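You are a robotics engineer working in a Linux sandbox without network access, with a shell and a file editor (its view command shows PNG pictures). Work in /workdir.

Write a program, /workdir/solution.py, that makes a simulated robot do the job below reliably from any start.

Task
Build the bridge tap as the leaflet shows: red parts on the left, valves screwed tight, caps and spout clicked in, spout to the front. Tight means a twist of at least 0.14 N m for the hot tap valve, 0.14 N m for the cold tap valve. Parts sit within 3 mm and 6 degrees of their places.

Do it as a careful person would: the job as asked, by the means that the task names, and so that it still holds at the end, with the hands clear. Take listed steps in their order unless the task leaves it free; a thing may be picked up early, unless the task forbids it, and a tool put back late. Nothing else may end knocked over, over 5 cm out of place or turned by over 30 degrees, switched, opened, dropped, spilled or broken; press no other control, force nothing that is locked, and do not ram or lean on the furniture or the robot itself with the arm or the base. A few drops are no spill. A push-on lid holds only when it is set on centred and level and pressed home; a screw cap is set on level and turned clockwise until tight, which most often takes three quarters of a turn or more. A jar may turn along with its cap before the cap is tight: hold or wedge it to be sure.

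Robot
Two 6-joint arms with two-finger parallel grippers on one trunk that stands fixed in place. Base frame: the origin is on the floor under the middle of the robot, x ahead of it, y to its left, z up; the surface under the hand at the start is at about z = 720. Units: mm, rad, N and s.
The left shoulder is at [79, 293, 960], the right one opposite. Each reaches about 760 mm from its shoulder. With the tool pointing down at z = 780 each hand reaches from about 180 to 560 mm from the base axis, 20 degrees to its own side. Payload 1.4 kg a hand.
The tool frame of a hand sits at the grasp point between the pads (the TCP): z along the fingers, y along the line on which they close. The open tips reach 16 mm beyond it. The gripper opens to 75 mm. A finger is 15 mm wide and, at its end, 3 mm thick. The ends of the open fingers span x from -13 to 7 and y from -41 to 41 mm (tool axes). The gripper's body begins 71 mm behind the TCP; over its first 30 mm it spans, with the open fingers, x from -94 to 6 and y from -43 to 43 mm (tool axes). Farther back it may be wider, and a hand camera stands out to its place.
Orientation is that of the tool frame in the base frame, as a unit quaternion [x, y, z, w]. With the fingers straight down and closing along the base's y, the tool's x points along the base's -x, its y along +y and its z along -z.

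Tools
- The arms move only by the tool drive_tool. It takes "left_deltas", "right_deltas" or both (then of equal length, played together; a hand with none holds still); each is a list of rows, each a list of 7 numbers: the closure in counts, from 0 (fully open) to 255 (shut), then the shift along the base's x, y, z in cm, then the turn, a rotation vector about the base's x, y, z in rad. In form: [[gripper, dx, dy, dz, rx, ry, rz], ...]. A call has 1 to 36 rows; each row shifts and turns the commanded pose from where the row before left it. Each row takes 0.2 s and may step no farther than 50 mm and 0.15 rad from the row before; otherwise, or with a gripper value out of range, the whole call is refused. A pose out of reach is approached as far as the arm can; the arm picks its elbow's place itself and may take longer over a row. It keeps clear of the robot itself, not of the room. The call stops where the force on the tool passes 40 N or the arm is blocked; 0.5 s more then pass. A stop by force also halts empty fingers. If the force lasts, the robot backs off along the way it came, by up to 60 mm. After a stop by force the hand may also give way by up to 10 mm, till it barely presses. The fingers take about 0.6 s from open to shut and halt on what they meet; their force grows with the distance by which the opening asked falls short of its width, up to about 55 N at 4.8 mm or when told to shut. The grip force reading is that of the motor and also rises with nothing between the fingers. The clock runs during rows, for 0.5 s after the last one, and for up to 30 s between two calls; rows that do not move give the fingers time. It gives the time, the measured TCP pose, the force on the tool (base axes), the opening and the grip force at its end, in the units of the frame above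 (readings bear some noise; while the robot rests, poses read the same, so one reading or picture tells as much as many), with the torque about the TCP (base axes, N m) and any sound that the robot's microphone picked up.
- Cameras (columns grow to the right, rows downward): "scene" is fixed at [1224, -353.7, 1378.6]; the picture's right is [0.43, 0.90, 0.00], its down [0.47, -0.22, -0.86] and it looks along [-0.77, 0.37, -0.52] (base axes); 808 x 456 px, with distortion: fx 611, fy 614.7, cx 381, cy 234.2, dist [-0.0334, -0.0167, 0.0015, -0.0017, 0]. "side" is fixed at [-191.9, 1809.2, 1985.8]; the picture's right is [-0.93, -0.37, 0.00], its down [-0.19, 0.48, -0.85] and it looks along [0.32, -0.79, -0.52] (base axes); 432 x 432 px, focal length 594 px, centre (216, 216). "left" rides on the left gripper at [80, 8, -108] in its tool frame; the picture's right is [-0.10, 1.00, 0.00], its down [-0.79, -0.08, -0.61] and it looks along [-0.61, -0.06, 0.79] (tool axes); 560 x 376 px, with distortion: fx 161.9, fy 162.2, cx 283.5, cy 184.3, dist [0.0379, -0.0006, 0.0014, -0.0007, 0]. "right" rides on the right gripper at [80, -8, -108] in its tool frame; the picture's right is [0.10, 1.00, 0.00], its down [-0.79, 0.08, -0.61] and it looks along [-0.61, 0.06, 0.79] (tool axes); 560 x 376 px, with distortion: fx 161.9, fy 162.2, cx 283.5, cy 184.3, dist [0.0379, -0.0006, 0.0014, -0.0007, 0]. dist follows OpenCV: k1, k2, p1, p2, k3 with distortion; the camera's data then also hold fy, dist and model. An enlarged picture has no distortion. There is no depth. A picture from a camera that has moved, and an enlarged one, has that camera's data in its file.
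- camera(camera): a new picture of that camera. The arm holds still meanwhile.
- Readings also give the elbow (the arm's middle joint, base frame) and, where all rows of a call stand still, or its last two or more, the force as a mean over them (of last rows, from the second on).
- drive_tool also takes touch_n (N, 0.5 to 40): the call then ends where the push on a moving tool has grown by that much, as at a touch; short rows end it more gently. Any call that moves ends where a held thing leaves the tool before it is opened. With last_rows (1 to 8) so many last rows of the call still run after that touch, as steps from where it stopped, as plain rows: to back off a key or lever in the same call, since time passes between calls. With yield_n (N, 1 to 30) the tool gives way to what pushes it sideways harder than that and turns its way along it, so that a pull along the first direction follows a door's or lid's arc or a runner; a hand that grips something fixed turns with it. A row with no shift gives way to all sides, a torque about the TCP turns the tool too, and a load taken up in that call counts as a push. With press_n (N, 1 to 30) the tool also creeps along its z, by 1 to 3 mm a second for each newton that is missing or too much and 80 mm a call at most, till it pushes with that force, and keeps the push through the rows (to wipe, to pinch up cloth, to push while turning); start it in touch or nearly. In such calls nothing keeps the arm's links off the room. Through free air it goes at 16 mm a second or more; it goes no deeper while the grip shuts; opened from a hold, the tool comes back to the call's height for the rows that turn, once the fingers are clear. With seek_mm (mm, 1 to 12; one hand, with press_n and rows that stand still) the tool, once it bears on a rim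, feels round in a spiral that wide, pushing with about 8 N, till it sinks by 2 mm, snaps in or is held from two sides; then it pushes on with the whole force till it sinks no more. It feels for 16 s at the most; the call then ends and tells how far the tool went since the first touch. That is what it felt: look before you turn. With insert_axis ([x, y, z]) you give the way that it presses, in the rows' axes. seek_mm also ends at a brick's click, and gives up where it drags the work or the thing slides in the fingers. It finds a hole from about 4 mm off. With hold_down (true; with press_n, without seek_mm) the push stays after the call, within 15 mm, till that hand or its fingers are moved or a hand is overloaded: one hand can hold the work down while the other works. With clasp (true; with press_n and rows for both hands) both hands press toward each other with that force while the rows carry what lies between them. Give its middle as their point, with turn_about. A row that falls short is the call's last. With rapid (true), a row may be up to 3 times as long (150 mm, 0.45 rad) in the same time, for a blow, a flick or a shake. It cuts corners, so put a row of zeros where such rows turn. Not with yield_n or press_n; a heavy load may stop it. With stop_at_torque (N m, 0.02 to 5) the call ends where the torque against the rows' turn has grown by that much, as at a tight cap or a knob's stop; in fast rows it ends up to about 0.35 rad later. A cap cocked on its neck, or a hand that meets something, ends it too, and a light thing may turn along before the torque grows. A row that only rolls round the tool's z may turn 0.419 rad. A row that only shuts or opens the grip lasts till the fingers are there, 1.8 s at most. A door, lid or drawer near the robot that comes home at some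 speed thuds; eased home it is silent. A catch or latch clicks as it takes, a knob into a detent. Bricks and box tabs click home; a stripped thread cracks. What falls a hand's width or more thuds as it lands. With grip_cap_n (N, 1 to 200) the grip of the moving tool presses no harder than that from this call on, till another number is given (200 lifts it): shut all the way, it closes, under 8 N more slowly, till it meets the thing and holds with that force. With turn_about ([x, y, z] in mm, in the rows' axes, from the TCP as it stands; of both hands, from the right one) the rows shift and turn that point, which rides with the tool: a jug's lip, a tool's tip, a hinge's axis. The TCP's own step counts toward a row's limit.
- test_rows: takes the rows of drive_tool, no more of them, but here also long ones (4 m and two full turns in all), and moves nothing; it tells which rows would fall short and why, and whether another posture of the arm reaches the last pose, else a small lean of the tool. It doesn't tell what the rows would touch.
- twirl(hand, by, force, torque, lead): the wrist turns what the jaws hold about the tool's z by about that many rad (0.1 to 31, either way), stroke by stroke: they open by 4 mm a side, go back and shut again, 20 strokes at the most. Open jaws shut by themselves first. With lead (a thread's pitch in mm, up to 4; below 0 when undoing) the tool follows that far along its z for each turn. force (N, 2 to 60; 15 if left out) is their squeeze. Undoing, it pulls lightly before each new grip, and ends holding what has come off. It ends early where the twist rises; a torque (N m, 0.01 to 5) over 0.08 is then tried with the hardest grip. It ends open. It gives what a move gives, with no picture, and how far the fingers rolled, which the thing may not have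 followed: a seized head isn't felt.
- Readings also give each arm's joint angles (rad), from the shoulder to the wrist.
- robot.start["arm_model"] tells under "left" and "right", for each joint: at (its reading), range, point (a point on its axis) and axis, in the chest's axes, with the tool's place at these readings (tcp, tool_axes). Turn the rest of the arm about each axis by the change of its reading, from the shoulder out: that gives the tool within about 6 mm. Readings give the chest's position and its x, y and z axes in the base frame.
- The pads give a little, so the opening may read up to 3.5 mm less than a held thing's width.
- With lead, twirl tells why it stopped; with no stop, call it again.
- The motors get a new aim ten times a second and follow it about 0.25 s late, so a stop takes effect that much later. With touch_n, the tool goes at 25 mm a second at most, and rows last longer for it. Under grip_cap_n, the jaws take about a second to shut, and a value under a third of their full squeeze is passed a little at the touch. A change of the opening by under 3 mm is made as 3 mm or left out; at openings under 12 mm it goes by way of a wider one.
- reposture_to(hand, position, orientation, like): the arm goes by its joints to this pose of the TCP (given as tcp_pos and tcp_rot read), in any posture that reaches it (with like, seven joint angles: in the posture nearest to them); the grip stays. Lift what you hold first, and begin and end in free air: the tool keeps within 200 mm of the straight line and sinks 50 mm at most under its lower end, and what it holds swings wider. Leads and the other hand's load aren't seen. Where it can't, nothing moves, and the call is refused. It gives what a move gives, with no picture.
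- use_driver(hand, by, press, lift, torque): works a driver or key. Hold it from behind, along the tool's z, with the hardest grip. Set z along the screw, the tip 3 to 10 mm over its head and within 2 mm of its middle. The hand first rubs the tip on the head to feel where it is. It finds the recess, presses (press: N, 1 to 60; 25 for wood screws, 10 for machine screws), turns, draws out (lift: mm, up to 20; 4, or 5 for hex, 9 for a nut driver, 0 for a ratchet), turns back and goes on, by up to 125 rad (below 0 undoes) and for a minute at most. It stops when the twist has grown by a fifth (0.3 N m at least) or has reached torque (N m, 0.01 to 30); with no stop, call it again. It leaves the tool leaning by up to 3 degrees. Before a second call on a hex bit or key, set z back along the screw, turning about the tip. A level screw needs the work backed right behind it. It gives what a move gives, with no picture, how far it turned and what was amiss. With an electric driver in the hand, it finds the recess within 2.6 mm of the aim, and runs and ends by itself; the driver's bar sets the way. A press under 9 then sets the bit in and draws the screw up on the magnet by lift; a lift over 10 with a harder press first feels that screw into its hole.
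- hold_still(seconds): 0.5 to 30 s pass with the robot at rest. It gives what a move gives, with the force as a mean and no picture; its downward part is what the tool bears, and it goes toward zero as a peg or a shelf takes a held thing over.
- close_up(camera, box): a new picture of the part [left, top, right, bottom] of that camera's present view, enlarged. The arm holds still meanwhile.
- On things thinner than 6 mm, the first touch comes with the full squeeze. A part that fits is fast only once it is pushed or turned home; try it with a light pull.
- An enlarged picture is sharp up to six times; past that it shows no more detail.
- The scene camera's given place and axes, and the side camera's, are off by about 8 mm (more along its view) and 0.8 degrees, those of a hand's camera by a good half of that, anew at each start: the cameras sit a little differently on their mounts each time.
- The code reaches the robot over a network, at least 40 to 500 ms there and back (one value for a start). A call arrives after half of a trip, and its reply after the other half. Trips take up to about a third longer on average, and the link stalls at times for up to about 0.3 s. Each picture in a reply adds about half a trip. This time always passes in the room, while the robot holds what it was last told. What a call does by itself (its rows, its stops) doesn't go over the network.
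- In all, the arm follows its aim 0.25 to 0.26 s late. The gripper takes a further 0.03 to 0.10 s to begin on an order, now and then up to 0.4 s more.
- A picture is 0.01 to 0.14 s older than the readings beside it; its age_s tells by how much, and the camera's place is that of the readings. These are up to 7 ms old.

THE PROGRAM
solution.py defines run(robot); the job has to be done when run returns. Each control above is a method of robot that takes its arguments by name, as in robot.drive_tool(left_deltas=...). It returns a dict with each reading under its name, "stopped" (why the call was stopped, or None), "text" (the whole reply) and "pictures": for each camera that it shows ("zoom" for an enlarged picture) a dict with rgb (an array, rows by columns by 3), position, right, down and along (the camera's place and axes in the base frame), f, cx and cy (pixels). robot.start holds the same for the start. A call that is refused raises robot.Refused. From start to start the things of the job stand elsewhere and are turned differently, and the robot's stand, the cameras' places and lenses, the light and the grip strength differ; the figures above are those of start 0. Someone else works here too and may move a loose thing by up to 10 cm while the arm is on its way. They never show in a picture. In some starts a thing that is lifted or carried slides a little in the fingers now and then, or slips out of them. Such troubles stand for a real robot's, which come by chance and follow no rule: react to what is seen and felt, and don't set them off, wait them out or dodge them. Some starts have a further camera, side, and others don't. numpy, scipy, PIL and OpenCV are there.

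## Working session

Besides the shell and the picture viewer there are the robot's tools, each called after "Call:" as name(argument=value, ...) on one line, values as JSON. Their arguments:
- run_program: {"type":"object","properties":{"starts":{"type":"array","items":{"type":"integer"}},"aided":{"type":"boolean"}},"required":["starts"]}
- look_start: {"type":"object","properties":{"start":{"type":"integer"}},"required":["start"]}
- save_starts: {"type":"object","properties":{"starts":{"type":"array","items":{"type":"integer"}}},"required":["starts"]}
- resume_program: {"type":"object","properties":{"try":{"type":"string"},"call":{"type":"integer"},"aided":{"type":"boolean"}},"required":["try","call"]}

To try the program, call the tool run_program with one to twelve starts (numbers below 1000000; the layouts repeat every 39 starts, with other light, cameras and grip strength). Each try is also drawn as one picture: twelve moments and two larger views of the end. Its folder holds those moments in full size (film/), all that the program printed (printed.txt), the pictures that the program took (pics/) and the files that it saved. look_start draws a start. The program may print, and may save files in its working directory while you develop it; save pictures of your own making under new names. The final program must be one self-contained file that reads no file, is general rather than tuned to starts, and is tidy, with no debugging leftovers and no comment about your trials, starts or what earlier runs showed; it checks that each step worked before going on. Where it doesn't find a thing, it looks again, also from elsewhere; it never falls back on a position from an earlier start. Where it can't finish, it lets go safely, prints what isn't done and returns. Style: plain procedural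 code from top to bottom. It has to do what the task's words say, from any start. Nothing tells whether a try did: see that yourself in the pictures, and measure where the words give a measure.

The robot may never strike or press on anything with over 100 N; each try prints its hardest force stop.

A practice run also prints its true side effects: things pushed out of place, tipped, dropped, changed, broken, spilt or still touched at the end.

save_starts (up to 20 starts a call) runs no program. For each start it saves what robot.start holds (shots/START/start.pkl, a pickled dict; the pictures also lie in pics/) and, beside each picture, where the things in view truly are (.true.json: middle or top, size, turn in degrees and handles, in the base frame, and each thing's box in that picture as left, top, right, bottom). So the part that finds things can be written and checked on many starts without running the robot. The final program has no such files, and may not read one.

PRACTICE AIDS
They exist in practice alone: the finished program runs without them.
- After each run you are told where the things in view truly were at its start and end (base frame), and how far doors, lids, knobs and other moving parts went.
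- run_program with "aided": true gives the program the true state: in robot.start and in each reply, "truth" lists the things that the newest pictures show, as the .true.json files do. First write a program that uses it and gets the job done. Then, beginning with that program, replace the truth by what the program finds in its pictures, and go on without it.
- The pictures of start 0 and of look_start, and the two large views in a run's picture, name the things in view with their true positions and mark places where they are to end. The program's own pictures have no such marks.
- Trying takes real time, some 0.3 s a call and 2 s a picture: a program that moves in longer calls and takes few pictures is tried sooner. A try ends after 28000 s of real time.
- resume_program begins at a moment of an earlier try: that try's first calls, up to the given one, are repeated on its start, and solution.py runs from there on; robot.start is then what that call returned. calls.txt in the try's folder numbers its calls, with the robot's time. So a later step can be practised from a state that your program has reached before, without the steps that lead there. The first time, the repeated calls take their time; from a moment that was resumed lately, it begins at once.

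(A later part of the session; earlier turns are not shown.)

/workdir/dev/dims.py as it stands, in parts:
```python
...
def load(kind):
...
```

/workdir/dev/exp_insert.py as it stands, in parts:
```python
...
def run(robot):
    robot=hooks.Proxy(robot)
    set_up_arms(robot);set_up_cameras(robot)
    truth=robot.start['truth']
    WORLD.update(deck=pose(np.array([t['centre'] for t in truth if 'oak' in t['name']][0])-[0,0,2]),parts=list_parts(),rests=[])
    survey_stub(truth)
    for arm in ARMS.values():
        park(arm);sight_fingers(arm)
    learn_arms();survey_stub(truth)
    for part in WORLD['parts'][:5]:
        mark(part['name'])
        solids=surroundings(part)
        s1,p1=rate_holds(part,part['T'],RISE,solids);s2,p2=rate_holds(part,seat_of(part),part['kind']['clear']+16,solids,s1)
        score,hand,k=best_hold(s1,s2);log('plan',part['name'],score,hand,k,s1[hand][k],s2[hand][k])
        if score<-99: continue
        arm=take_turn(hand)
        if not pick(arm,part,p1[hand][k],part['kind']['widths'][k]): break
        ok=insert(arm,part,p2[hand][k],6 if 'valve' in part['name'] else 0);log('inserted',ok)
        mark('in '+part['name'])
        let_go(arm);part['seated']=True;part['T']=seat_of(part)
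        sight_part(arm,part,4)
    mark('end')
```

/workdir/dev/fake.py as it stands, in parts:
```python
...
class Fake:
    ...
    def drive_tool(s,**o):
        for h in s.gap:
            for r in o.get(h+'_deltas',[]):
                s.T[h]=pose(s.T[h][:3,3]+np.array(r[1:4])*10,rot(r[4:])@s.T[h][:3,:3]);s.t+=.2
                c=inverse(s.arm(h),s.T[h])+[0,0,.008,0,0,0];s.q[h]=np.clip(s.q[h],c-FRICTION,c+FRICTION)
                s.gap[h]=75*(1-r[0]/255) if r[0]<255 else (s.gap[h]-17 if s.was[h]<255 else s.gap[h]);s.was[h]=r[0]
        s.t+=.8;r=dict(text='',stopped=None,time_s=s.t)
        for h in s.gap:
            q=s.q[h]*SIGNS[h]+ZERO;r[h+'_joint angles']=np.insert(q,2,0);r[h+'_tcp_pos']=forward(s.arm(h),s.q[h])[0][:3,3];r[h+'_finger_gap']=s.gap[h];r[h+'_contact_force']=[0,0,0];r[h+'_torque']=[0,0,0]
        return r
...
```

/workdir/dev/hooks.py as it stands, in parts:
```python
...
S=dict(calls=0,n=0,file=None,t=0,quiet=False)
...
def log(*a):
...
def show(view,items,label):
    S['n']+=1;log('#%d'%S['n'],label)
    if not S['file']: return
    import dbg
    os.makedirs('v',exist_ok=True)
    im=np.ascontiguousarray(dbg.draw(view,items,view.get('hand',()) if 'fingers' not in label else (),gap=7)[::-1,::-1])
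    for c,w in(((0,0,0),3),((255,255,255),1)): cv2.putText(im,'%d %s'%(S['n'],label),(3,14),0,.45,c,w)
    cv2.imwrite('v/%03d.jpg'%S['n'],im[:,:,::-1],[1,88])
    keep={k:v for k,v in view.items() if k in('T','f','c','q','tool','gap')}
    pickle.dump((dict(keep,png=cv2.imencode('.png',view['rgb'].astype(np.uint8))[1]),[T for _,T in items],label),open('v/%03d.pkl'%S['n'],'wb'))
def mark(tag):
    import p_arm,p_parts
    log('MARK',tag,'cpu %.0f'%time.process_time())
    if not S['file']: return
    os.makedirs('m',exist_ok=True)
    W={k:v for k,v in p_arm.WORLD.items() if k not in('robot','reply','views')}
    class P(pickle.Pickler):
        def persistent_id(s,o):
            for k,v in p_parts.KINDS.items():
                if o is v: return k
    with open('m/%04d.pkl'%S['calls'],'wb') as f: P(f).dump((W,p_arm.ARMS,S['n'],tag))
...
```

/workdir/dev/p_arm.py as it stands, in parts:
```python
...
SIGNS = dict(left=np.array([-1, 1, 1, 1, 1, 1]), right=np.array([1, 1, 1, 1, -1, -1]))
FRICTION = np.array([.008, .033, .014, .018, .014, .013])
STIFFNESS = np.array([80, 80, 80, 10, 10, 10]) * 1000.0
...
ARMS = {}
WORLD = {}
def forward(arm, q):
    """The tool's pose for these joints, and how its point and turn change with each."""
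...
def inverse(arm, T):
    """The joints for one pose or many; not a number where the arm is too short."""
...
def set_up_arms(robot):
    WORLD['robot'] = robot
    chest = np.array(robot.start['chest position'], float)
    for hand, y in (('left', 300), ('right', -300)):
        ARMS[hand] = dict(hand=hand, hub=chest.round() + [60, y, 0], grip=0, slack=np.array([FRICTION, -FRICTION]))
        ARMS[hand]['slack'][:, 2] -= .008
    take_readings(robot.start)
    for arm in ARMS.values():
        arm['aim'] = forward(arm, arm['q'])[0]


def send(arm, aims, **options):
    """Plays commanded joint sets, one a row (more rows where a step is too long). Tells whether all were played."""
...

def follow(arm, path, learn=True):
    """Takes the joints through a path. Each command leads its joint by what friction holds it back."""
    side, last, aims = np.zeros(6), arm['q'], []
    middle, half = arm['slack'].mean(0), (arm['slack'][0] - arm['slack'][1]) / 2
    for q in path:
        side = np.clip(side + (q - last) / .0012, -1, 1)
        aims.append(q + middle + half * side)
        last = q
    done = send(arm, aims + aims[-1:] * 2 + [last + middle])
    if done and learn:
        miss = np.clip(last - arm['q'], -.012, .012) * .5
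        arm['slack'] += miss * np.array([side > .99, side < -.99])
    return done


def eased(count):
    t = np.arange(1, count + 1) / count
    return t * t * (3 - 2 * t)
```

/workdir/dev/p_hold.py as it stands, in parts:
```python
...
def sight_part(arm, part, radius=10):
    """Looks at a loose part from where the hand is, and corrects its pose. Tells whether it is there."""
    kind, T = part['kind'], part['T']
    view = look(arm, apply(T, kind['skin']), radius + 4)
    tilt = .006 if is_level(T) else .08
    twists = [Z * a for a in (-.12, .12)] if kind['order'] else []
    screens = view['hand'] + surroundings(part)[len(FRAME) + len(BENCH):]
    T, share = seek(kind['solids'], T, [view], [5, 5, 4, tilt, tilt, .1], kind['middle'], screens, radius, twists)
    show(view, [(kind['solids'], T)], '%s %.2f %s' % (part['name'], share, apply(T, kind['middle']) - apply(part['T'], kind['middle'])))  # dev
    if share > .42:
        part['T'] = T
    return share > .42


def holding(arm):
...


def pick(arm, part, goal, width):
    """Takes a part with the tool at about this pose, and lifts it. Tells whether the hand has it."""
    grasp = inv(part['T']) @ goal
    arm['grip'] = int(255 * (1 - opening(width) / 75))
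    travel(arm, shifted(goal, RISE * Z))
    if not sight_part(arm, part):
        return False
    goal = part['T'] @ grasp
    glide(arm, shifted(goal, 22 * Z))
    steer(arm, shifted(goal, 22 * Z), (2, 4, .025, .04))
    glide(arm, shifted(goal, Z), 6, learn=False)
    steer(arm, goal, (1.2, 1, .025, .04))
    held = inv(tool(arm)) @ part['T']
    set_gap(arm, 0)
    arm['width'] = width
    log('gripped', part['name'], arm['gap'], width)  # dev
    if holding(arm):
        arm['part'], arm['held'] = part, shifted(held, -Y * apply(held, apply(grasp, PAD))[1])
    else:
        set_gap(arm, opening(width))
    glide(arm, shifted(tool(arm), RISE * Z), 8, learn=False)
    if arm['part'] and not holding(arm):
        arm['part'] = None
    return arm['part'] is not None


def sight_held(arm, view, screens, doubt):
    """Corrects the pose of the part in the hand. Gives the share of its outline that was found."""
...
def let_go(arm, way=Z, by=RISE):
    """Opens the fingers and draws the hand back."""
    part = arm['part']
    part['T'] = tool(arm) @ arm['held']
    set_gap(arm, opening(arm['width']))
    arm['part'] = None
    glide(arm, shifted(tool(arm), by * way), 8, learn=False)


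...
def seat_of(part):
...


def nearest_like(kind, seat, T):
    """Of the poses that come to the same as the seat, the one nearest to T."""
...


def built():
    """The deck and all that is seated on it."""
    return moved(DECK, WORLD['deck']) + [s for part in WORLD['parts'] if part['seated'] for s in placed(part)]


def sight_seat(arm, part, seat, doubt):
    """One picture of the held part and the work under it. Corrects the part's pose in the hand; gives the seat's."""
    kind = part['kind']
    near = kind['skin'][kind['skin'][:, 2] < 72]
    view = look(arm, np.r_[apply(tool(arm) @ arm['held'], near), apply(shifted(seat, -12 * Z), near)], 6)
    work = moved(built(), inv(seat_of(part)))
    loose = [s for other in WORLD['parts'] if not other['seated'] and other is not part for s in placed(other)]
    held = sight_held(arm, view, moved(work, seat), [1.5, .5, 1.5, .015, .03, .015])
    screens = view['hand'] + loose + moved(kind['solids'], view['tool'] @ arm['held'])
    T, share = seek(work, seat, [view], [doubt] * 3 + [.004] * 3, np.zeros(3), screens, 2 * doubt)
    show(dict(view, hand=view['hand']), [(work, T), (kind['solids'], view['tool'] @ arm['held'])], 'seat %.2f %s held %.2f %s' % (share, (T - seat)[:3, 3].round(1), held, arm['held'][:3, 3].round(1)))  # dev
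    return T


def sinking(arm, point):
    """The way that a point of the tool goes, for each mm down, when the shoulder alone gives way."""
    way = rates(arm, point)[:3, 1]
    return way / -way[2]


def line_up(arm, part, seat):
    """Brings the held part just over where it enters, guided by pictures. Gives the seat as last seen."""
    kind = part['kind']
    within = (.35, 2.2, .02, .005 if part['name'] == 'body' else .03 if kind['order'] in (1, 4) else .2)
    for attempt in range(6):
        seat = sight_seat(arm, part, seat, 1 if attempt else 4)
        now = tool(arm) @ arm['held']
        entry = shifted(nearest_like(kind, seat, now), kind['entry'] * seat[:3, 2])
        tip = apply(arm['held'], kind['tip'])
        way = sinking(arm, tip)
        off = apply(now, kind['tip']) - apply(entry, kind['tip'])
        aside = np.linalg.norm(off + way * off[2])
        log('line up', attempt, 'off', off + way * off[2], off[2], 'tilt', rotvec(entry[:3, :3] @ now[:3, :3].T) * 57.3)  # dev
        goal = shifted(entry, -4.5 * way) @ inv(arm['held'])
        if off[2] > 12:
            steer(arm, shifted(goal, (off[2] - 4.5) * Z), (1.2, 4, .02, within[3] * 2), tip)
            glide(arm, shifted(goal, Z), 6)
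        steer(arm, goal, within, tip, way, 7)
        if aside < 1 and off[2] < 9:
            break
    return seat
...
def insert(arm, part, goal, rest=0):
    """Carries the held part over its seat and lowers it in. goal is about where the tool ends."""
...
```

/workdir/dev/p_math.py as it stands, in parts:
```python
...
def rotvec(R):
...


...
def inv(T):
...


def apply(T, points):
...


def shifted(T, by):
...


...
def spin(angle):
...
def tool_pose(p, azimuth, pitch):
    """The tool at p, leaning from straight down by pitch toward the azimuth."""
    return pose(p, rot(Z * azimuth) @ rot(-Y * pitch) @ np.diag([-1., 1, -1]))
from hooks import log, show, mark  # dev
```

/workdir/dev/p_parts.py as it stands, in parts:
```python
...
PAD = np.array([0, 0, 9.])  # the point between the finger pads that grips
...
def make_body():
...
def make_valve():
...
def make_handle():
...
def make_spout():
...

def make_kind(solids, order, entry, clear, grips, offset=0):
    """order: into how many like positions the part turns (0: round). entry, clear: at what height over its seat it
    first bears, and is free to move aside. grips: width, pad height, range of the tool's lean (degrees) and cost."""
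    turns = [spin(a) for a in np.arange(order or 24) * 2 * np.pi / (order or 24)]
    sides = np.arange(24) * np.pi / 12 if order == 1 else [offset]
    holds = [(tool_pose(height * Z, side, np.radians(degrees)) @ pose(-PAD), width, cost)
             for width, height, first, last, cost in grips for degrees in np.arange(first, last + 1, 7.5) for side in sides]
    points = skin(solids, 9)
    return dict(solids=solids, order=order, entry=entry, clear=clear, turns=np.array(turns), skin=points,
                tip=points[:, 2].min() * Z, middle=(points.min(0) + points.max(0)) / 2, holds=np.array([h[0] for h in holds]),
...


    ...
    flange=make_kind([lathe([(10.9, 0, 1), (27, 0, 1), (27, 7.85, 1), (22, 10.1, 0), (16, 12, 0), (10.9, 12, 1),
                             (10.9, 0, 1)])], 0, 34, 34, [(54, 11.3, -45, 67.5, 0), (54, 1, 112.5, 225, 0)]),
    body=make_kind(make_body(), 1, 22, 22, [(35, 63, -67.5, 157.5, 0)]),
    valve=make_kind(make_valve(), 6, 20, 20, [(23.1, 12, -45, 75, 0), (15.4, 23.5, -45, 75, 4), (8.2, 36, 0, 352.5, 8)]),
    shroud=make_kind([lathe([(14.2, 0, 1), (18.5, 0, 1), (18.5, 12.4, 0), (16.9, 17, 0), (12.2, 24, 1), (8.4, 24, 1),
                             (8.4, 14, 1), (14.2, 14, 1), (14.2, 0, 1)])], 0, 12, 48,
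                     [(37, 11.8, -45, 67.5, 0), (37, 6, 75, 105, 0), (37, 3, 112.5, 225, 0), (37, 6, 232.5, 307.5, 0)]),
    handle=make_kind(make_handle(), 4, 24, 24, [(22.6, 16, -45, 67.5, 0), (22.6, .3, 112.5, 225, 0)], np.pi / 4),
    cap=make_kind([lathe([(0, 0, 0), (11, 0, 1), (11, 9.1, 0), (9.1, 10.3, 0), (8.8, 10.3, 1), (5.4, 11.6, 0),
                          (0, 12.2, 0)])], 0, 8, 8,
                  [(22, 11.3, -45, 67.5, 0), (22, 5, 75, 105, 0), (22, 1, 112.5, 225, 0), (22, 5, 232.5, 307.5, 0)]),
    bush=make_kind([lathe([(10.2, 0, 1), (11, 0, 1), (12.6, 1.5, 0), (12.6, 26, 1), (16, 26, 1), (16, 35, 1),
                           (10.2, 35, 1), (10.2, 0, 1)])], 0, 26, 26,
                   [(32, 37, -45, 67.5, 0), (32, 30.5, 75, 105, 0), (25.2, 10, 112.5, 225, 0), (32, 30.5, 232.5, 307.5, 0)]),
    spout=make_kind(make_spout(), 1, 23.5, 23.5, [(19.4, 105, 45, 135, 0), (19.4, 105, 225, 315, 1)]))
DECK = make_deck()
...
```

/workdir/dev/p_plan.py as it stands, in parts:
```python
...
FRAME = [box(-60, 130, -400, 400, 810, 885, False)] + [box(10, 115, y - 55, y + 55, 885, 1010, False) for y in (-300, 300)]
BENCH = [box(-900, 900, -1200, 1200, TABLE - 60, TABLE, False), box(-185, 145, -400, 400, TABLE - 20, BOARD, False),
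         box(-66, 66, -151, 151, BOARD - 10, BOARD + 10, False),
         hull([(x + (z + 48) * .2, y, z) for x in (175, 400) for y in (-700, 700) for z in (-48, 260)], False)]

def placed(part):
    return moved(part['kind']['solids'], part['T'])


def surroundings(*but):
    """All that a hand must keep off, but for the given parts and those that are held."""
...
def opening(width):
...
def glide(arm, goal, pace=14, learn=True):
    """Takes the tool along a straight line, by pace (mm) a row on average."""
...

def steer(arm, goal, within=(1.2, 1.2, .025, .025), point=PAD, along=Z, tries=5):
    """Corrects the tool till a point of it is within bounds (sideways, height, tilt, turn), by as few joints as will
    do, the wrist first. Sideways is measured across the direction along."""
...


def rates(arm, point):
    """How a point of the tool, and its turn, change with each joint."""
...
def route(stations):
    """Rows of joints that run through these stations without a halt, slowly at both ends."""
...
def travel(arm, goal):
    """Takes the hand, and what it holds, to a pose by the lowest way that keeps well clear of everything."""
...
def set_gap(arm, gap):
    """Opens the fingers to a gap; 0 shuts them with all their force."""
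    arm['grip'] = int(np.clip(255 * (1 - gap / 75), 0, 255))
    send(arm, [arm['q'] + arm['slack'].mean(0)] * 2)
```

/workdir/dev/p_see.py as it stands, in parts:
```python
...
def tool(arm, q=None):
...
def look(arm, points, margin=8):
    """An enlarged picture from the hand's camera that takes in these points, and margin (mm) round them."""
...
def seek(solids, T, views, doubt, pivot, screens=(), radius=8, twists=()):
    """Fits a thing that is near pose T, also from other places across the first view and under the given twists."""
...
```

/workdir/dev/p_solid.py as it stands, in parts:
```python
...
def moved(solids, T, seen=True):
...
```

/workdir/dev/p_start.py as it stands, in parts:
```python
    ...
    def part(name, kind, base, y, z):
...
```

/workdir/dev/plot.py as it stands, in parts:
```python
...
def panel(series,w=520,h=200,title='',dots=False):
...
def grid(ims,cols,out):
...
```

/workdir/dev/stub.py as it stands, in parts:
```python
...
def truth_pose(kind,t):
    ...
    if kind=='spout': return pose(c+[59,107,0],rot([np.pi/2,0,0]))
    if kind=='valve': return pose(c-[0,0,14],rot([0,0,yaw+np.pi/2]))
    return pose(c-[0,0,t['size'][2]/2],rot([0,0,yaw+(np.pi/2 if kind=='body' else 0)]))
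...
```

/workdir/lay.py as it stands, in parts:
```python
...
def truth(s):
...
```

```bash
cd /workdir; cat > solution.py <<'E'
import sys; sys.path.insert(0,'/workdir/dev')
from stub import *
import pickle
def run(robot):
    set_up_arms(robot)
    arm=ARMS['right'];arm['grip']=255
    p0=np.array([560,-20,920.]);az=np.arctan2(p0[1]+300,p0[0]-60)
    q0=inverse(arm,tool_pose(p0,az,.75))
    follow(arm,route([arm['q'],q0]))
    out=[]
    d=np.array([.03,.06,-.06,.05,.04,.04])
    def go(name,c,n,still=1):
        a=inverse(arm,arm['aim']);send(arm,[a+(c-a)*t for t in np.arange(1,n+1)/n]+[c]*still);out.append((name,c,arm['q'],arm['force']))
    for name,n,still in (('fast',2,1),('slow',12,1),('long',4,10)):
        for k in range(10):
            go(name+'+',q0+d,n,still);go(name+'-',q0-d,n,still)
    for k in range(45): go('ramp',q0+FRICTION*np.sign(d)+(k-8)*.002*np.sign(d),1,0)
    for k in range(45): go('back',q0-FRICTION*np.sign(d)+(45-k)*.002*np.sign(d),1,2)
    pickle.dump(out,open('steps.pkl','wb'))
E
cat > /tmp/a.py <<'E'
import sys;sys.path.insert(0,'/workdir/dev')
import pickle,numpy as np,plot
from p_arm import *
np.set_printoptions(precision=1,suppress=True,linewidth=200)
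arm=dict(hub=np.array([60,-300,960.]))
L=pickle.load(open(sys.argv[1],'rb'));ims=[]
for name in dict.fromkeys(l[0] for l in L):
    A=[l for l in L if l[0]==name]
    e=np.array([l[2]-l[1] for l in A])*1e3;J=forward(arm,A[0][2])[1]
    print(name,'mean',e.mean(0),'sd',e.std(0),'cart',(e@J.T).std(0)*[1e-3,1e-3,1e-3,1,1,1])
    if name in('ramp','back'):
        q=np.array([l[2] for l in A])*1e3
        ims.append(plot.panel([(np.arange(len(q)),np.abs(q[:,j]-q[0,j])+8*j) for j in range(6)],650,500,name))
    if name in('slow+','fast-'): print(e[:,1:4].T)
plot.grid(ims,2,'/tmp/m.png')
E
```

```text
(no output)
```

Call:
run_program(starts=[7], aided=true)

```text
start 7: the program ran to its end; ended at 269 s after 151 calls; force stops 0; side effects: none; picture: runs/019_start7/film.png
truly, at the start (base frame, mm): deck flange middle [352.0, 14.0, 735.0], turned -122.0 degrees; deck flange middle [443.0, 301.0, 744.0], turned -54.0 degrees; bridge body middle [336.0, -106.0, 769.0], turned 150.0 degrees; valve shroud middle [597.0, -313.0, 750.0], turned -123.0 degrees; cross handle middle [519.0, -275.0, 746.0], turned 88.0 degrees; valve shroud middle [349.0, -214.0, 732.0], turned -73.0 degrees; cross handle middle [492.0, -458.0, 746.0], turned -164.0 degrees; spout bush middle [482.0, 158.0, 755.0], turned 119.0 degrees; hot tap valve middle [655.0, -285.0, 774.0], turned -90.0 degrees; hot index cap middle [420.0, -285.0, 744.0], turned -90.0 degrees; cold tap valve middle [655.0, -350.0, 774.0], turned -90.0 degrees; cold index cap middle [424.0, -359.0, 744.0], turned -149.0 degrees; swan neck spout middle [611.0, 187.0, 760.0], turned 111.0 degrees; oak tap deck middle [560.0, -90.0, 770.0], turned -90.0 degrees; tap kit board middle [540.0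, -90.0, 740.0], turned -90.0 degrees
truly, at the end (base frame, mm): deck flange middle [352.0, 14.0, 735.0], turned -122.0 degrees; deck flange middle [443.0, 301.0, 744.0], turned -54.0 degrees; bridge body middle [336.0, -106.0, 769.0], turned 150.0 degrees; valve shroud middle [597.0, -313.0, 750.0], turned -123.0 degrees; cross handle middle [519.0, -275.0, 746.0], turned 88.0 degrees; valve shroud middle [349.0, -214.0, 732.0], turned -73.0 degrees; cross handle middle [492.0, -458.0, 746.0], turned -164.0 degrees; spout bush middle [482.0, 158.0, 755.0], turned 119.0 degrees; hot tap valve middle [655.0, -285.0, 774.0], turned -90.0 degrees; hot index cap middle [420.0, -285.0, 744.0], turned -90.0 degrees; cold tap valve middle [655.0, -350.0, 774.0], turned -90.0 degrees; cold index cap middle [424.0, -359.0, 744.0], turned -149.0 degrees; swan neck spout middle [611.0, 187.0, 760.0], turned 111.0 degrees; oak tap deck middle [560.0, -90.0, 770.0], turned -90.0 degrees; tap kit board middle [540.0, -90.0, 740.0], turned -90.0 degrees; bridge tap leaflet middle [836.0, 67.0, 853.0], turned -88.0 degrees
```

```bash
cd /workdir; python3 /tmp/a.py runs/019_start7/steps.pkl
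```

```text
fast+ mean [  0.  -21.   15.9 -15.6 -17.1 -15.1] sd [2.7 5.7 9.7 5.8 2.8 2.1] cart [1.2 1.2 1.1 2.3 2.7 2.1]
fast- mean [  0.9  33.8 -22.6  22.3  14.7  14.7] sd [2.8 5.  7.8 4.3 3.3 1.6] cart [1.3 1.  1.3 2.4 1.8 0.6]
[[ 45.7  33.3  37.5  32.3  31.5  34.5  29.4  29.7  27.3  36.3]
 [-39.5 -21.9 -29.9 -21.8 -10.2 -27.3 -20.3 -13.6 -18.9 -22.7]
 [ 28.6  18.3  27.9  23.8  16.8  24.9  23.   15.5  24.4  19.5]]
slow+ mean [ -5.3 -26.8  21.2 -17.  -16.5 -12.2] sd [2.  3.9 9.1 6.  2.9 2.8] cart [0.6 1.  1.  2.8 1.8 1.9]
[[-21.2 -19.4 -27.8 -30.8 -27.2 -25.8 -32.9 -27.6 -25.5 -30.1]
 [  3.5   5.6  22.1  31.1  22.3  21.8  31.3  28.3  20.6  25.4]
 [ -5.   -6.8 -15.6 -23.6 -17.7 -17.8 -21.3 -21.4 -18.1 -22.2]]
slow- mean [  5.8  38.1 -14.9  15.8  15.2  12.8] sd [1.7 3.8 5.7 3.8 2.  2.2] cart [0.8 0.8 0.7 2.3 1.5 2.6]
long+ mean [ -3.6 -23.4  21.6 -16.4 -15.5 -13.8] sd [1.1 3.8 5.  3.2 1.9 2.6] cart [0.5 0.7 1.2 1.4 2.3 2.6]
long- mean [  5.4  30.5 -14.3  17.6  12.6  12.6] sd [1.8 5.1 7.4 4.7 1.9 2.3] cart [0.9 0.8 1.7 2.4 2.4 1.3]
ramp mean [ -5.6 -24.3  13.5 -13.6 -16.3 -12.1] sd [1.6 3.8 6.8 4.5 2.  2.6] cart [1.  0.8 1.3 2.9 3.3 3. ]
back mean [  1.   58.2 -13.7  20.9  14.9  10.6] sd [ 4.3 20.3  8.7  7.9  9.3  7.1] cart [ 2.7  2.6  9.8  8.4 18.7 15.1]
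```

View /tmp/m.png

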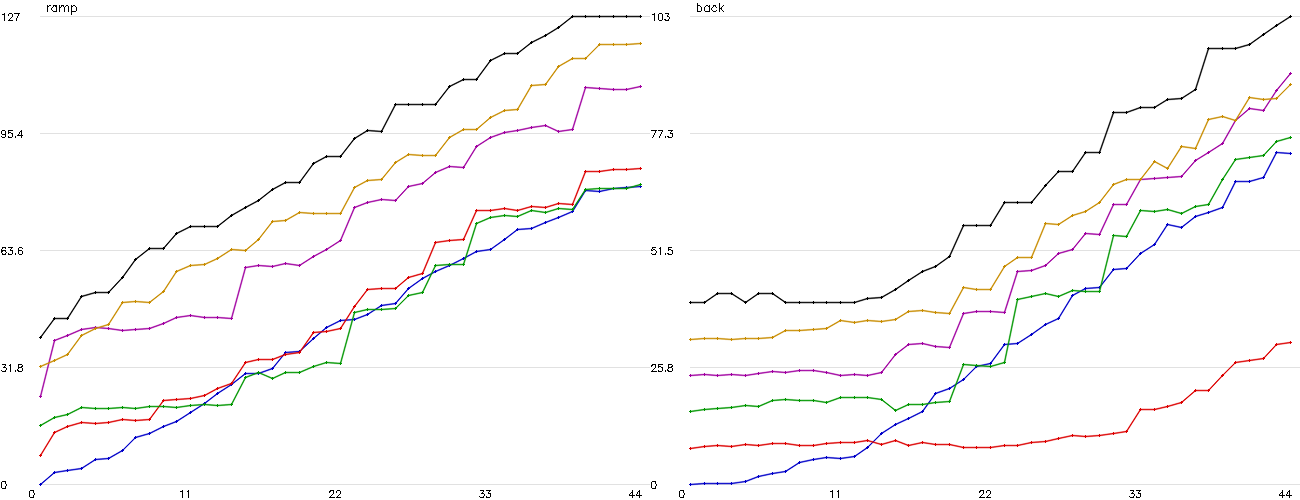

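```bash
cd /workdir; cat > solution.py <<'E'
import sys; sys.path.insert(0,'/workdir/dev')
from stub import *
import pickle
def run(robot):
    set_up_arms(robot)
    arm=ARMS['right'];arm['grip']=255
    p0=np.array([560,-20,920.]);az=np.arctan2(p0[1]+300,p0[0]-60)
    q0=inverse(arm,tool_pose(p0,az,.75))
    follow(arm,route([arm['q'],q0]))
    out=[]
    d=np.array([.018,.043,-.033,.03,.025,.022])
    send(arm,[q0])
    for name,w in (('pulse',[.5,1,1,1,1,.5,0]),('pulsez',[.5,1,1,1,1,.5,0,0,0]),('both',[-.5,-1,-1,-1,-.3,.4,1,1,1,1,.5,0])):
        for k in range(12):
            for s in (1,-1):
                send(arm,[q0+d*s*t for t in w]);out.append((name+'+-'[s<0],q0+d*s,arm['q'],arm['force']))
    pickle.dump(out,open('steps.pkl','wb'))
E
sed -i "s/^plot.grid/if ims: plot.grid/; s/'slow+','fast-'/'pulse+','both-'/" /tmp/a.py
```

```text
(no output)
```

Call:
run_program(starts=[7], aided=true)

```text
start 7: the program ran to its end; ended at 192 s after 74 calls; force stops 0; side effects: none; picture: runs/020_start7/film.png
truly, at the start (base frame, mm): deck flange middle [352.0, 14.0, 735.0], turned -122.0 degrees; deck flange middle [443.0, 301.0, 744.0], turned -54.0 degrees; bridge body middle [336.0, -106.0, 769.0], turned 150.0 degrees; valve shroud middle [597.0, -313.0, 750.0], turned -123.0 degrees; cross handle middle [519.0, -275.0, 746.0], turned 88.0 degrees; valve shroud middle [349.0, -214.0, 732.0], turned -73.0 degrees; cross handle middle [492.0, -458.0, 746.0], turned -164.0 degrees; spout bush middle [482.0, 158.0, 755.0], turned 119.0 degrees; hot tap valve middle [655.0, -285.0, 774.0], turned -90.0 degrees; hot index cap middle [420.0, -285.0, 744.0], turned -90.0 degrees; cold tap valve middle [655.0, -350.0, 774.0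], turned -90.0 degrees; cold index cap middle [424.0, -359.0, 744.0], turned -149.0 degrees; swan neck spout middle [611.0, 187.0, 760.0], turned 111.0 degrees; oak tap deck middle [560.0, -90.0, 770.0], turned -90.0 degrees; tap kit board middle [540.0, -90.0, 740.0], turned -90.0 degrees
truly, at the end (base frame, mm): deck flange middle [352.0, 14.0, 735.0], turned -122.0 degrees; deck flange middle [443.0, 301.0, 744.0], turned -54.0 degrees; bridge body middle [336.0, -106.0, 769.0], turned 150.0 degrees; valve shroud middle [597.0, -313.0, 750.0], turned -123.0 degrees; cross handle middle [519.0, -275.0, 746.0], turned 88.0 degrees; valve shroud middle [349.0, -214.0, 732.0], turned -73.0 degrees; cross handle middle [492.0, -458.0, 746.0], turned -164.0 degrees; spout bush middle [482.0, 158.0, 755.0], turned 119.0 degrees; hot tap valve middle [655.0, -285.0, 774.0], turned -90.0 degrees; hot index cap middle [420.0, -285.0, 744.0], turned -90.0 degrees; cold tap valve middle [655.0, -350.0, 774.0], turned -90.0 degrees; cold index cap middle [424.0, -359.0, 744.0], turned -149.0 degrees; swan neck spout middle [611.0, 187.0, 760.0], turned 111.0 degrees; oak tap deck middle [560.0, -90.0, 770.0], turned -90.0 degrees; tap kit board middle [540.0, -90.0, 740.0], turned -90.0 degrees; bridge tap leaflet middle [836.0, 67.0, 853.0], turned -88.0 degrees
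```

```bash
cd /workdir; python3 /tmp/a.py runs/020_start7/steps.pkl
```

```text
pulse+ mean [-10.3 -26.8  20.4 -16.5 -20.4 -14.1] sd [1.3 4.9 7.3 5.1 1.3 1.8] cart [0.9 1.  2.  3.2 4.6 1.3]
[[-22.6 -30.8 -29.5 -25.5 -27.8 -27.4 -32.3 -26.2 -36.5 -21.1 -17.8 -24.3]
 [  7.4  26.3  22.6  18.9  19.3  27.3  23.7  30.4  27.9  13.6   7.2  20.2]
 [-11.4 -24.7 -19.2 -12.6 -21.5 -20.5 -13.6 -16.5 -22.  -12.9  -6.5 -16.7]]
pulse- mean [ 11.8  38.  -14.8  17.8  18.2  12.6] sd [1.3 4.6 7.  6.  1.8 1.5] cart [0.7 0.5 1.2 1.7 3.2 2.1]
pulsez+ mean [-11.2 -28.3  19.7 -14.3 -19.5 -14.7] sd [1.4 3.9 4.9 3.6 1.4 2.1] cart [0.8 0.8 2.2 2.7 4.6 1.3]
pulsez- mean [ 12.5  39.5 -17.9  21.   18.9  13.4] sd [1.7 5.2 7.5 4.  1.9 2.2] cart [1.  0.8 1.3 1.8 2.5 1.7]
both+ mean [-11.2 -30.2  26.3 -19.9 -18.9 -14.4] sd [1.7 4.4 8.3 6.8 1.8 2.1] cart [1.2 0.9 1.8 3.4 4.6 2.2]
both- mean [11.5 34.5 -8.7 13.6 17.6 12.5] sd [1.9 4.1 5.3 4.1 2.5 1.3] cart [1.  0.9 1.3 2.  1.8 2.7]
[[ 31.1  36.9  32.3  40.7  34.4  35.8  39.7  35.5  26.3  32.1  30.4  38.7]
 [ -0.4  -9.3  -5.8 -14.7 -12.6  -7.8 -16.4 -14.1  -2.2  -0.6 -10.6 -10.3]
 [  6.9  16.1   8.1  15.5  17.1  13.3  16.1  19.   16.1   6.3  16.6  11.8]]
```

```bash
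cd /workdir
cd dev; python3 - <<'E'
import re
s=open('p_arm.py').read()
s=s.replace("FRICTION = np.array([.008, .033, .014, .018, .014, .013])","SLACK = np.array([[.008, .028, .012, .016, .016, .013], [-.008, -.035, -.022, -.018, -.016, -.013]])")
s=s.replace("""grip=0, slack=np.array([FRICTION, -FRICTION]))
        ARMS[hand]['slack'][:, 2] -= .008
""","""grip=0, slack=SLACK.copy(), load=None)
""")
a=s.index("def follow(");b=s.index("def eased(")
s=s[:a]+'''def command(arm, q, side=0, push=np.zeros(6)):
    """What to command so that the joints come to q, each sliding to the given side (0: at rest) against its friction,
    while the tool bears its load and puts a force and torque (N, N mm) on the work."""
    T, J = forward(arm, q)
    if arm['load']:
        weight, centre = arm['load']
        push = push + weight * np.r_[Z, np.cross(T[:3, :3] @ centre, Z)]
    return q + arm['slack'].mean(0) + side * (arm['slack'][0] - arm['slack'][1]) / 2 + J.T @ push / STIFFNESS


def follow(arm, path, learn=True, push=np.zeros(6)):
    """Takes the joints through a path, and learns their friction from where they end."""
    side, last, aims = np.zeros(6), arm['q'], []
    for q in path:
        side = np.clip(side + (q - last) / .0012, -1, 1)
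        aims.append(command(arm, q, side, push))
        last = q
    before = arm['q']  # dev
    done = send(arm, aims + aims[-1:] * 2 + [command(arm, last, 0, push)])
    trace(arm, before, last, side, aims[-1], learn, len(aims))  # dev
    if done and learn:
        miss = np.clip(last - arm['q'], -.012, .012) * .2
        arm['slack'] = np.clip(arm['slack'] + miss * np.array([side > .99, side < -.99]), SLACK - .02, SLACK + .02)
    return done


'''+s[b:]
open('p_arm.py','w').write(s)
s=open('p_math.py').read()
s=s.replace("import log, show, mark","import log, show, mark, trace")
open('p_math.py','w').write(s)
s=open('hooks.py').read()
s=s.replace("def mark(tag):","""def trace(arm,before,goal,side,aim,learn,rows):
    if S['file']:
        with open('trace.pkl','ab') as f: pickle.dump(dict(call=S['calls'],hand=arm['hand'],before=before,goal=goal,side=side,aim=aim,learn=learn,rows=rows,q=arm['q'],load=arm['load'],part=arm.get('part') and arm['part']['name'],slack=arm['slack'],force=arm['force']),f)
def mark(tag):""")
s=s.replace("'q','tool','gap')}","'q','tool','gap')};keep['call']=S['calls']")
open('hooks.py','w').write(s)
s=open('fake.py').read()
s=s.replace("c=inverse(s.arm(h),s.T[h])+[0,0,.008,0,0,0];s.q[h]=np.clip(s.q[h],c-FRICTION,c+FRICTION)","c=inverse(s.arm(h),s.T[h]);s.q[h]=np.clip(s.q[h],c-SLACK[0],c-SLACK[1])").replace("r=dict(text=''","r=dict(text='time'")
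open('fake.py','w').write(s)

s=open('p_parts.py').read()
s=s.replace("def make_kind(solids, order, entry, clear, grips, offset=0):","def make_kind(solids, weight, order, entry, clear, grips, offset=0):")
s=s.replace('"""order: into','"""weight: in N. order: into').replace("dict(solids=solids, order=order,","dict(solids=solids, weight=weight, order=order,")
s=s.replace("(10.9, 0, 1)])], 0, 34","(10.9, 0, 1)])], .3, 0, 34").replace("make_body(), 1,","make_body(), 5, 1,").replace("make_valve(), 6, 20, 20, [(23.1, 12, -45, 75, 0), (15.4, 23.5, -45, 75, 4), (8.2, 36, 0, 352.5, 8)]","make_valve(), 1, 6, 20, 20, [(8.2, 33, -60, 300, 0)]")
s=s.replace("(14.2, 0, 1)])], 0, 12","(14.2, 0, 1)])], .3, 0, 12").replace("make_handle(), 4,","make_handle(), .4, 4,").replace("(0, 12.2, 0)])], 0, 8","(0, 12.2, 0)])], .1, 0, 8").replace("(10.2, 0, 1)])], 0, 26","(10.2, 0, 1)])], .3, 0, 26").replace("make_spout(), 1,","make_spout(), 2.5, 1,")
s=s.replace("turns = [spin(a) for a in np.arange(order or 24) * 2 * np.pi / (order or 24)]","count = order if order in (1, 4) else 24\n    turns = [spin(a) for a in np.arange(count) * 2 * np.pi / count]")
open('p_parts.py','w').write(s)

s=open('p_plan.py').read()
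s=s.replace("send(arm, [arm['q'] + arm['slack'].mean(0)] * 2)","send(arm, [command(arm, arm['q'])] * 2)")
s=s.replace("within=(1.2, 1.2, .025, .025), point=PAD, along=Z, tries=5","within=(1.2, 1.5, .025, .025), point=PAD, along=Z, tries=8")
open('p_plan.py','w').write(s)

s=open('p_hold.py').read()
s=s.replace("""        arm['part'], arm['held'] = part, shifted(held, -Y * apply(held, apply(grasp, PAD))[1])
""","""        arm['part'], arm['held'] = part, shifted(held, -Y * apply(held, apply(grasp, PAD))[1])
        arm['load'] = part['kind']['weight'], apply(held, part['kind']['middle'])
""").replace("""        arm['part'] = None
    return arm['part'] is not None""","""        arm['part'] = arm['load'] = None
    return arm['part'] is not None""")
s=s.replace("""    set_gap(arm, opening(arm['width']))
    arm['part'] = None
""","""    arm['part'] = arm['load'] = None
    send(arm, [command(arm, arm['q'])])
    set_gap(arm, opening(arm['width']))
""").replace("steer(arm, goal, (1.2, 1, .025, .04))","steer(arm, goal, (1.2, 1.3, .025, .04))")
a=s.index("def built(");
s=s[:a]+'''def sight_seat(arm, part, seat, doubt):
    """One picture of the held part and the work under it. Corrects the part's pose in the hand; gives the seat's."""
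    kind, back = part['kind'], inv(seat_of(part))
    near = kind['skin'][kind['skin'][:, 2] < 72]
    view = look(arm, np.r_[apply(tool(arm) @ arm['held'], near), apply(shifted(seat, -12 * Z), near)], 6)
    under = [p for p in WORLD['parts'] if p['seated'] and (p is part['base'] or p['base'] is part['base'])]
    work = moved([s for p in under for s in placed(p)] + ([] if part['base'] else moved(DECK, WORLD['deck'])), back)
    held = sight_held(arm, view, moved(work, seat), [1.5, .5, 1.5, .015, .03, .015])
    screens = view['hand'] + moved(kind['solids'], view['tool'] @ arm['held']) + surroundings(*under)[FIXED:]
    T, share = seek(work, seat, [view], [doubt] * 3 + [.004] * 3, np.zeros(3), screens, 2 * doubt)
    show(view, [(work, T), (kind['solids'], view['tool'] @ arm['held'])], 'seat %.2f %s held %.2f %s' % (share, (T - seat)[:3, 3].round(1), held, arm['held'][:3, 3].round(1)))  # dev
    return T


def sinking(arm, point):
    """The way that a point of the tool goes, for each mm down, when the shoulder alone gives way."""
    way = rates(arm, point)[:3, 1]
    return way / -way[2]


def line_up(arm, part, seat):
    """Brings the held part just over where it enters, guided by pictures. Gives the seat as last seen."""
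    kind = part['kind']
    turn = .006 if part['name'] == 'body' else .03 if kind['order'] in (1, 4) else .2
    for attempt in range(10):
        seat = sight_seat(arm, part, seat, 1.5 if attempt else 4)
        now = tool(arm) @ arm['held']
        entry = shifted(nearest_like(kind, seat, now), kind['entry'] * seat[:3, 2])
        tip = apply(arm['held'], kind['tip'])
        way = sinking(arm, tip)
        off = apply(now, kind['tip']) - apply(entry, kind['tip'])
        aside, askew = np.linalg.norm(off + way * off[2]), np.abs(rotvec(entry[:3, :3] @ now[:3, :3].T))
        log('line up', attempt, 'off', off + way * off[2], off[2], 'tilt', rotvec(entry[:3, :3] @ now[:3, :3].T) * 57.3)  # dev
        if aside < kind['catch'] * (.3 + .03 * attempt) and off[2] < 11 and (askew < [.03, .03, 1.5 * turn]).all():
            break
        goal = shifted(entry, -6 * way) @ inv(arm['held'])
        if off[2] < 0 and aside > kind['catch']:
            glide(arm, shifted(tool(arm), (10 - off[2]) * Z), 6, learn=False)
        elif off[2] > 13:
            steer(arm, shifted(goal, (off[2] - 6) * Z), (1.5, 5, .025, 2 * turn), tip)
            glide(arm, goal, 6)
        steer(arm, goal, (kind['catch'] * .25, 3.5, .022, turn), tip, way)
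    return seat


def height_over(arm, seat):
    return apply(inv(seat) @ tool(arm) @ arm['held'], np.zeros(3))[2]


def sink(arm, seat, height, extra=0, circle=0):
    """Lets the shoulder alone take the held part down to a height over its seat, aiming lower by extra (mm).
    With circle (mm) the wrist then takes it round in a widening spiral."""
    J = rates(arm, apply(arm['held'], arm['part']['kind']['tip']))[:3]
    shoulder = np.eye(6)[1] * (height_over(arm, seat) - height + extra) / -J[2, 1]
    side = np.array([0, 1, 0, .3, 0, 0])
    aims = [command(arm, arm['q'] + shoulder * t, side) for t in (.3, .6, 1, 1)]
    for t in np.linspace(0, 1, 30) if circle else ():
        way = np.array([np.cos(6 * np.pi * t), np.sin(6 * np.pi * t)])
        wrist, side[3:5] = np.zeros(6), np.clip(2 * np.linalg.solve(J[:2, 3:5], way) * np.linalg.norm(J[:2, 3:5], axis=0), -1, 1)
        wrist[3:5] = np.linalg.solve(J[:2, 3:5], circle * (.3 + .7 * t) * way)
        aims.append(command(arm, arm['q'] + shoulder + wrist, side))
    send(arm, aims)
    log('sink', height, extra, circle, apply(inv(seat) @ tool(arm) @ arm['held'], np.zeros(3)))  # dev
    return height_over(arm, seat)


def enter(arm, part, seat):
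    """Lowers the part into its seat's mouth. Tells whether it went in."""
    entry = part['kind']['entry']
    depth = min(5, entry - 3)
    return any(sink(arm, seat, entry - depth, extra, circle) < entry - depth + 1.2
               for extra, circle in ((1, 0), (3, 0), (6, 0), (6, 2), (8, 3.5)))


def lower(arm, part, seat, rest=0):
    """Takes the entered part down to rest (mm) over its seat. Gives how far over the seat it stays."""
    now = tool(arm) @ arm['held']
    goal = shifted(nearest_like(part['kind'], seat, now), (rest + 2) * Z) @ inv(arm['held'])
    if height_over(arm, seat) > rest + 7:
        glide(arm, goal, 3.5, learn=False)
        log('lower', (inv(seat) @ tool(arm) @ arm['held'])[:3, 3], arm['force'][:3])  # dev
    for extra, circle in ((4, 0), (8, 0), (8, 1.5), (12, 2.5)):
        if sink(arm, seat, rest, extra, circle) < rest + 1:
            break
    return height_over(arm, seat)


def insert(arm, part, goal, rest=0):
    """Carries the held part over its seat and lowers it in. goal is about where the tool ends."""
    kind = part['kind']
    travel(arm, shifted(goal, (kind['clear'] + 18) * Z))
    seat = seat_of(part)
    for attempt in range(3):
        if not holding(arm):
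            return False
        seat = part['seen'] = line_up(arm, part, seat)
        if enter(arm, part, seat) and lower(arm, part, seat, rest) < rest + 2.5:
            return True
        glide(arm, shifted(tool(arm), (kind['entry'] + 9 - height_over(arm, seat)) * Z), 5, learn=False)
    return False
'''
s=s.replace("[len(FRAME) + len(BENCH):]","[FIXED:]")
open('p_hold.py','w').write(s)
s=open('p_plan.py').read()
s=s.replace("""

def placed(part):""","""FIXED = len(FRAME) + len(BENCH) + 1


def placed(part):""").replace("\nFIXED","\nFIXED")
open('p_plan.py','w').write(s)
s=open('p_parts.py').read()
s=s.replace("order, entry, clear, grips, offset=0","order, entry, clear, catch, grips, offset=0").replace("clear=clear,","clear=clear, catch=catch,")
s=s.replace("0, 34, 34, [","0, 34, 34, 3.5, [").replace("1, 22, 22, [","1, 22, 22, 3, [").replace("6, 20, 20, [","6, 20, 20, 1.7, [").replace("0, 12, 48,\n","0, 12, 48, 1.4,\n").replace("4, 24, 24, [","4, 24, 24, 1.6, [").replace("0, 8, 8,\n","0, 8, 8, 1.4,\n").replace("0, 26, 26,\n","0, 26, 26, 1.6,\n").replace("23.5, 23.5, [","23.5, 23.5, 1.3, [")
open('p_parts.py','w').write(s)
E
sed -n '/^FRAME/,/^def placed/p' p_plan.py; cd ..; python3 - <<'E'
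import lay
for t in lay.truth(4):
    if any(k in t['name'] for k in('valve','cap','handle','bush')): print(t)
E
```

```text
FRAME = [box(-60, 130, -400, 400, 810, 885, False)] + [box(10, 115, y - 55, y + 55, 885, 1010, False) for y in (-300, 300)]
BENCH = [box(-900, 900, -1200, 1200, TABLE - 60, TABLE, False), box(-185, 145, -400, 400, TABLE - 20, BOARD, False),
         box(-66, 66, -151, 151, BOARD - 10, BOARD + 10, False),
         hull([(x + (z + 48) * .2, y, z) for x in (175, 400) for y in (-700, 700) for z in (-48, 260)], False)]
FIXED = len(FRAME) + len(BENCH) + 1


def placed(part):
{'name': 'cold index cap', 'centre': [419.0, -259.0, 744.0], 'size': [22.0, 22.0, 13.0], 'yaw': 36.0, 'tilt': 0, 'foot_top_z': [738.0, 751.0], 'box': [114, 207, 123, 216]}
{'name': 'cold tap valve', 'centre': [655.0, -250.0, 774.0], 'size': [27.0, 24.0, 68.0], 'yaw': -90.0, 'tilt': 0, 'foot_top_z': [740.0, 808.0], 'box': [91, 277, 103, 293]}
{'name': 'cross handle', 'centre': [342.0, -200.0, 728.0], 'size': [61.0, 61.0, 16.0], 'yaw': 74.0, 'tilt': 0, 'foot_top_z': [720.0, 736.0], 'box': [137, 186, 157, 202]}
{'name': 'cross handle', 'centre': [496.0, -333.0, 746.0], 'size': [61.0, 61.0, 16.0], 'yaw': 1.0, 'tilt': 0, 'foot_top_z': [738.0, 754.0], 'box': [71, 222, 95, 243]}
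{'name': 'hot index cap', 'centre': [420.0, -185.0, 744.0], 'size': [22.0, 22.0, 13.0], 'yaw': -90.0, 'tilt': 0, 'foot_top_z': [738.0, 751.0], 'box': [142, 210, 151, 218]}
{'name': 'hot tap valve', 'centre': [655.0, -185.0, 774.0], 'size': [27.0, 24.0, 68.0], 'yaw': -90.0, 'tilt': 0, 'foot_top_z': [740.0, 808.0], 'box': [119, 279, 131, 296]}
{'name': 'spout bush', 'centre': [353.0, 148.0, 737.0], 'size': [32.0, 32.0, 35.0], 'yaw': 41.0, 'tilt': 0, 'foot_top_z': [720.0, 755.0], 'box': [267, 197, 279, 212]}
{'name': 'valve shroud', 'centre': [575.0, -255.0, 750.0], 'size': [37.0, 37.0, 24.0], 'yaw': -90.0, 'tilt': 0, 'foot_top_z': [738.0, 762.0], 'box': [97, 254, 114, 270]}
{'name': 'valve shroud', 'centre': [575.0, -185.0, 750.0], 'size': [37.0, 37.0, 24.0], 'yaw': -90.0, 'tilt': 0, 'foot_top_z': [738.0, 762.0], 'box': [126, 256, 142, 272]}
```

```bash
cd /workdir/dev; sed -i 's/pose(c-\[0,0,14\],rot(\[0,0,yaw+np.pi\/2\]))/pose(c-[0,0,14],rot([0,0,yaw]))/' stub.py; sed -i "s/\['clear'\]+16/['clear']+18/; s/6 if 'valve'/5.5 if 'valve'/" exp_insert.py; cp exp_insert.py ../solution.py; timeout 500 python3 fake.py 3; tail -5 /tmp/fake/log.txt
```

```text
[712 1603] sink 5.50 4 0 [-1.45 -0.55  0.92]
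[712 1603] inserted True
[712 1603] MARK in cold valve cpu 12
[716 1608] #66 cold valve 0.70 [0. 0. 0.]
[716 1608] MARK end cpu 12
```

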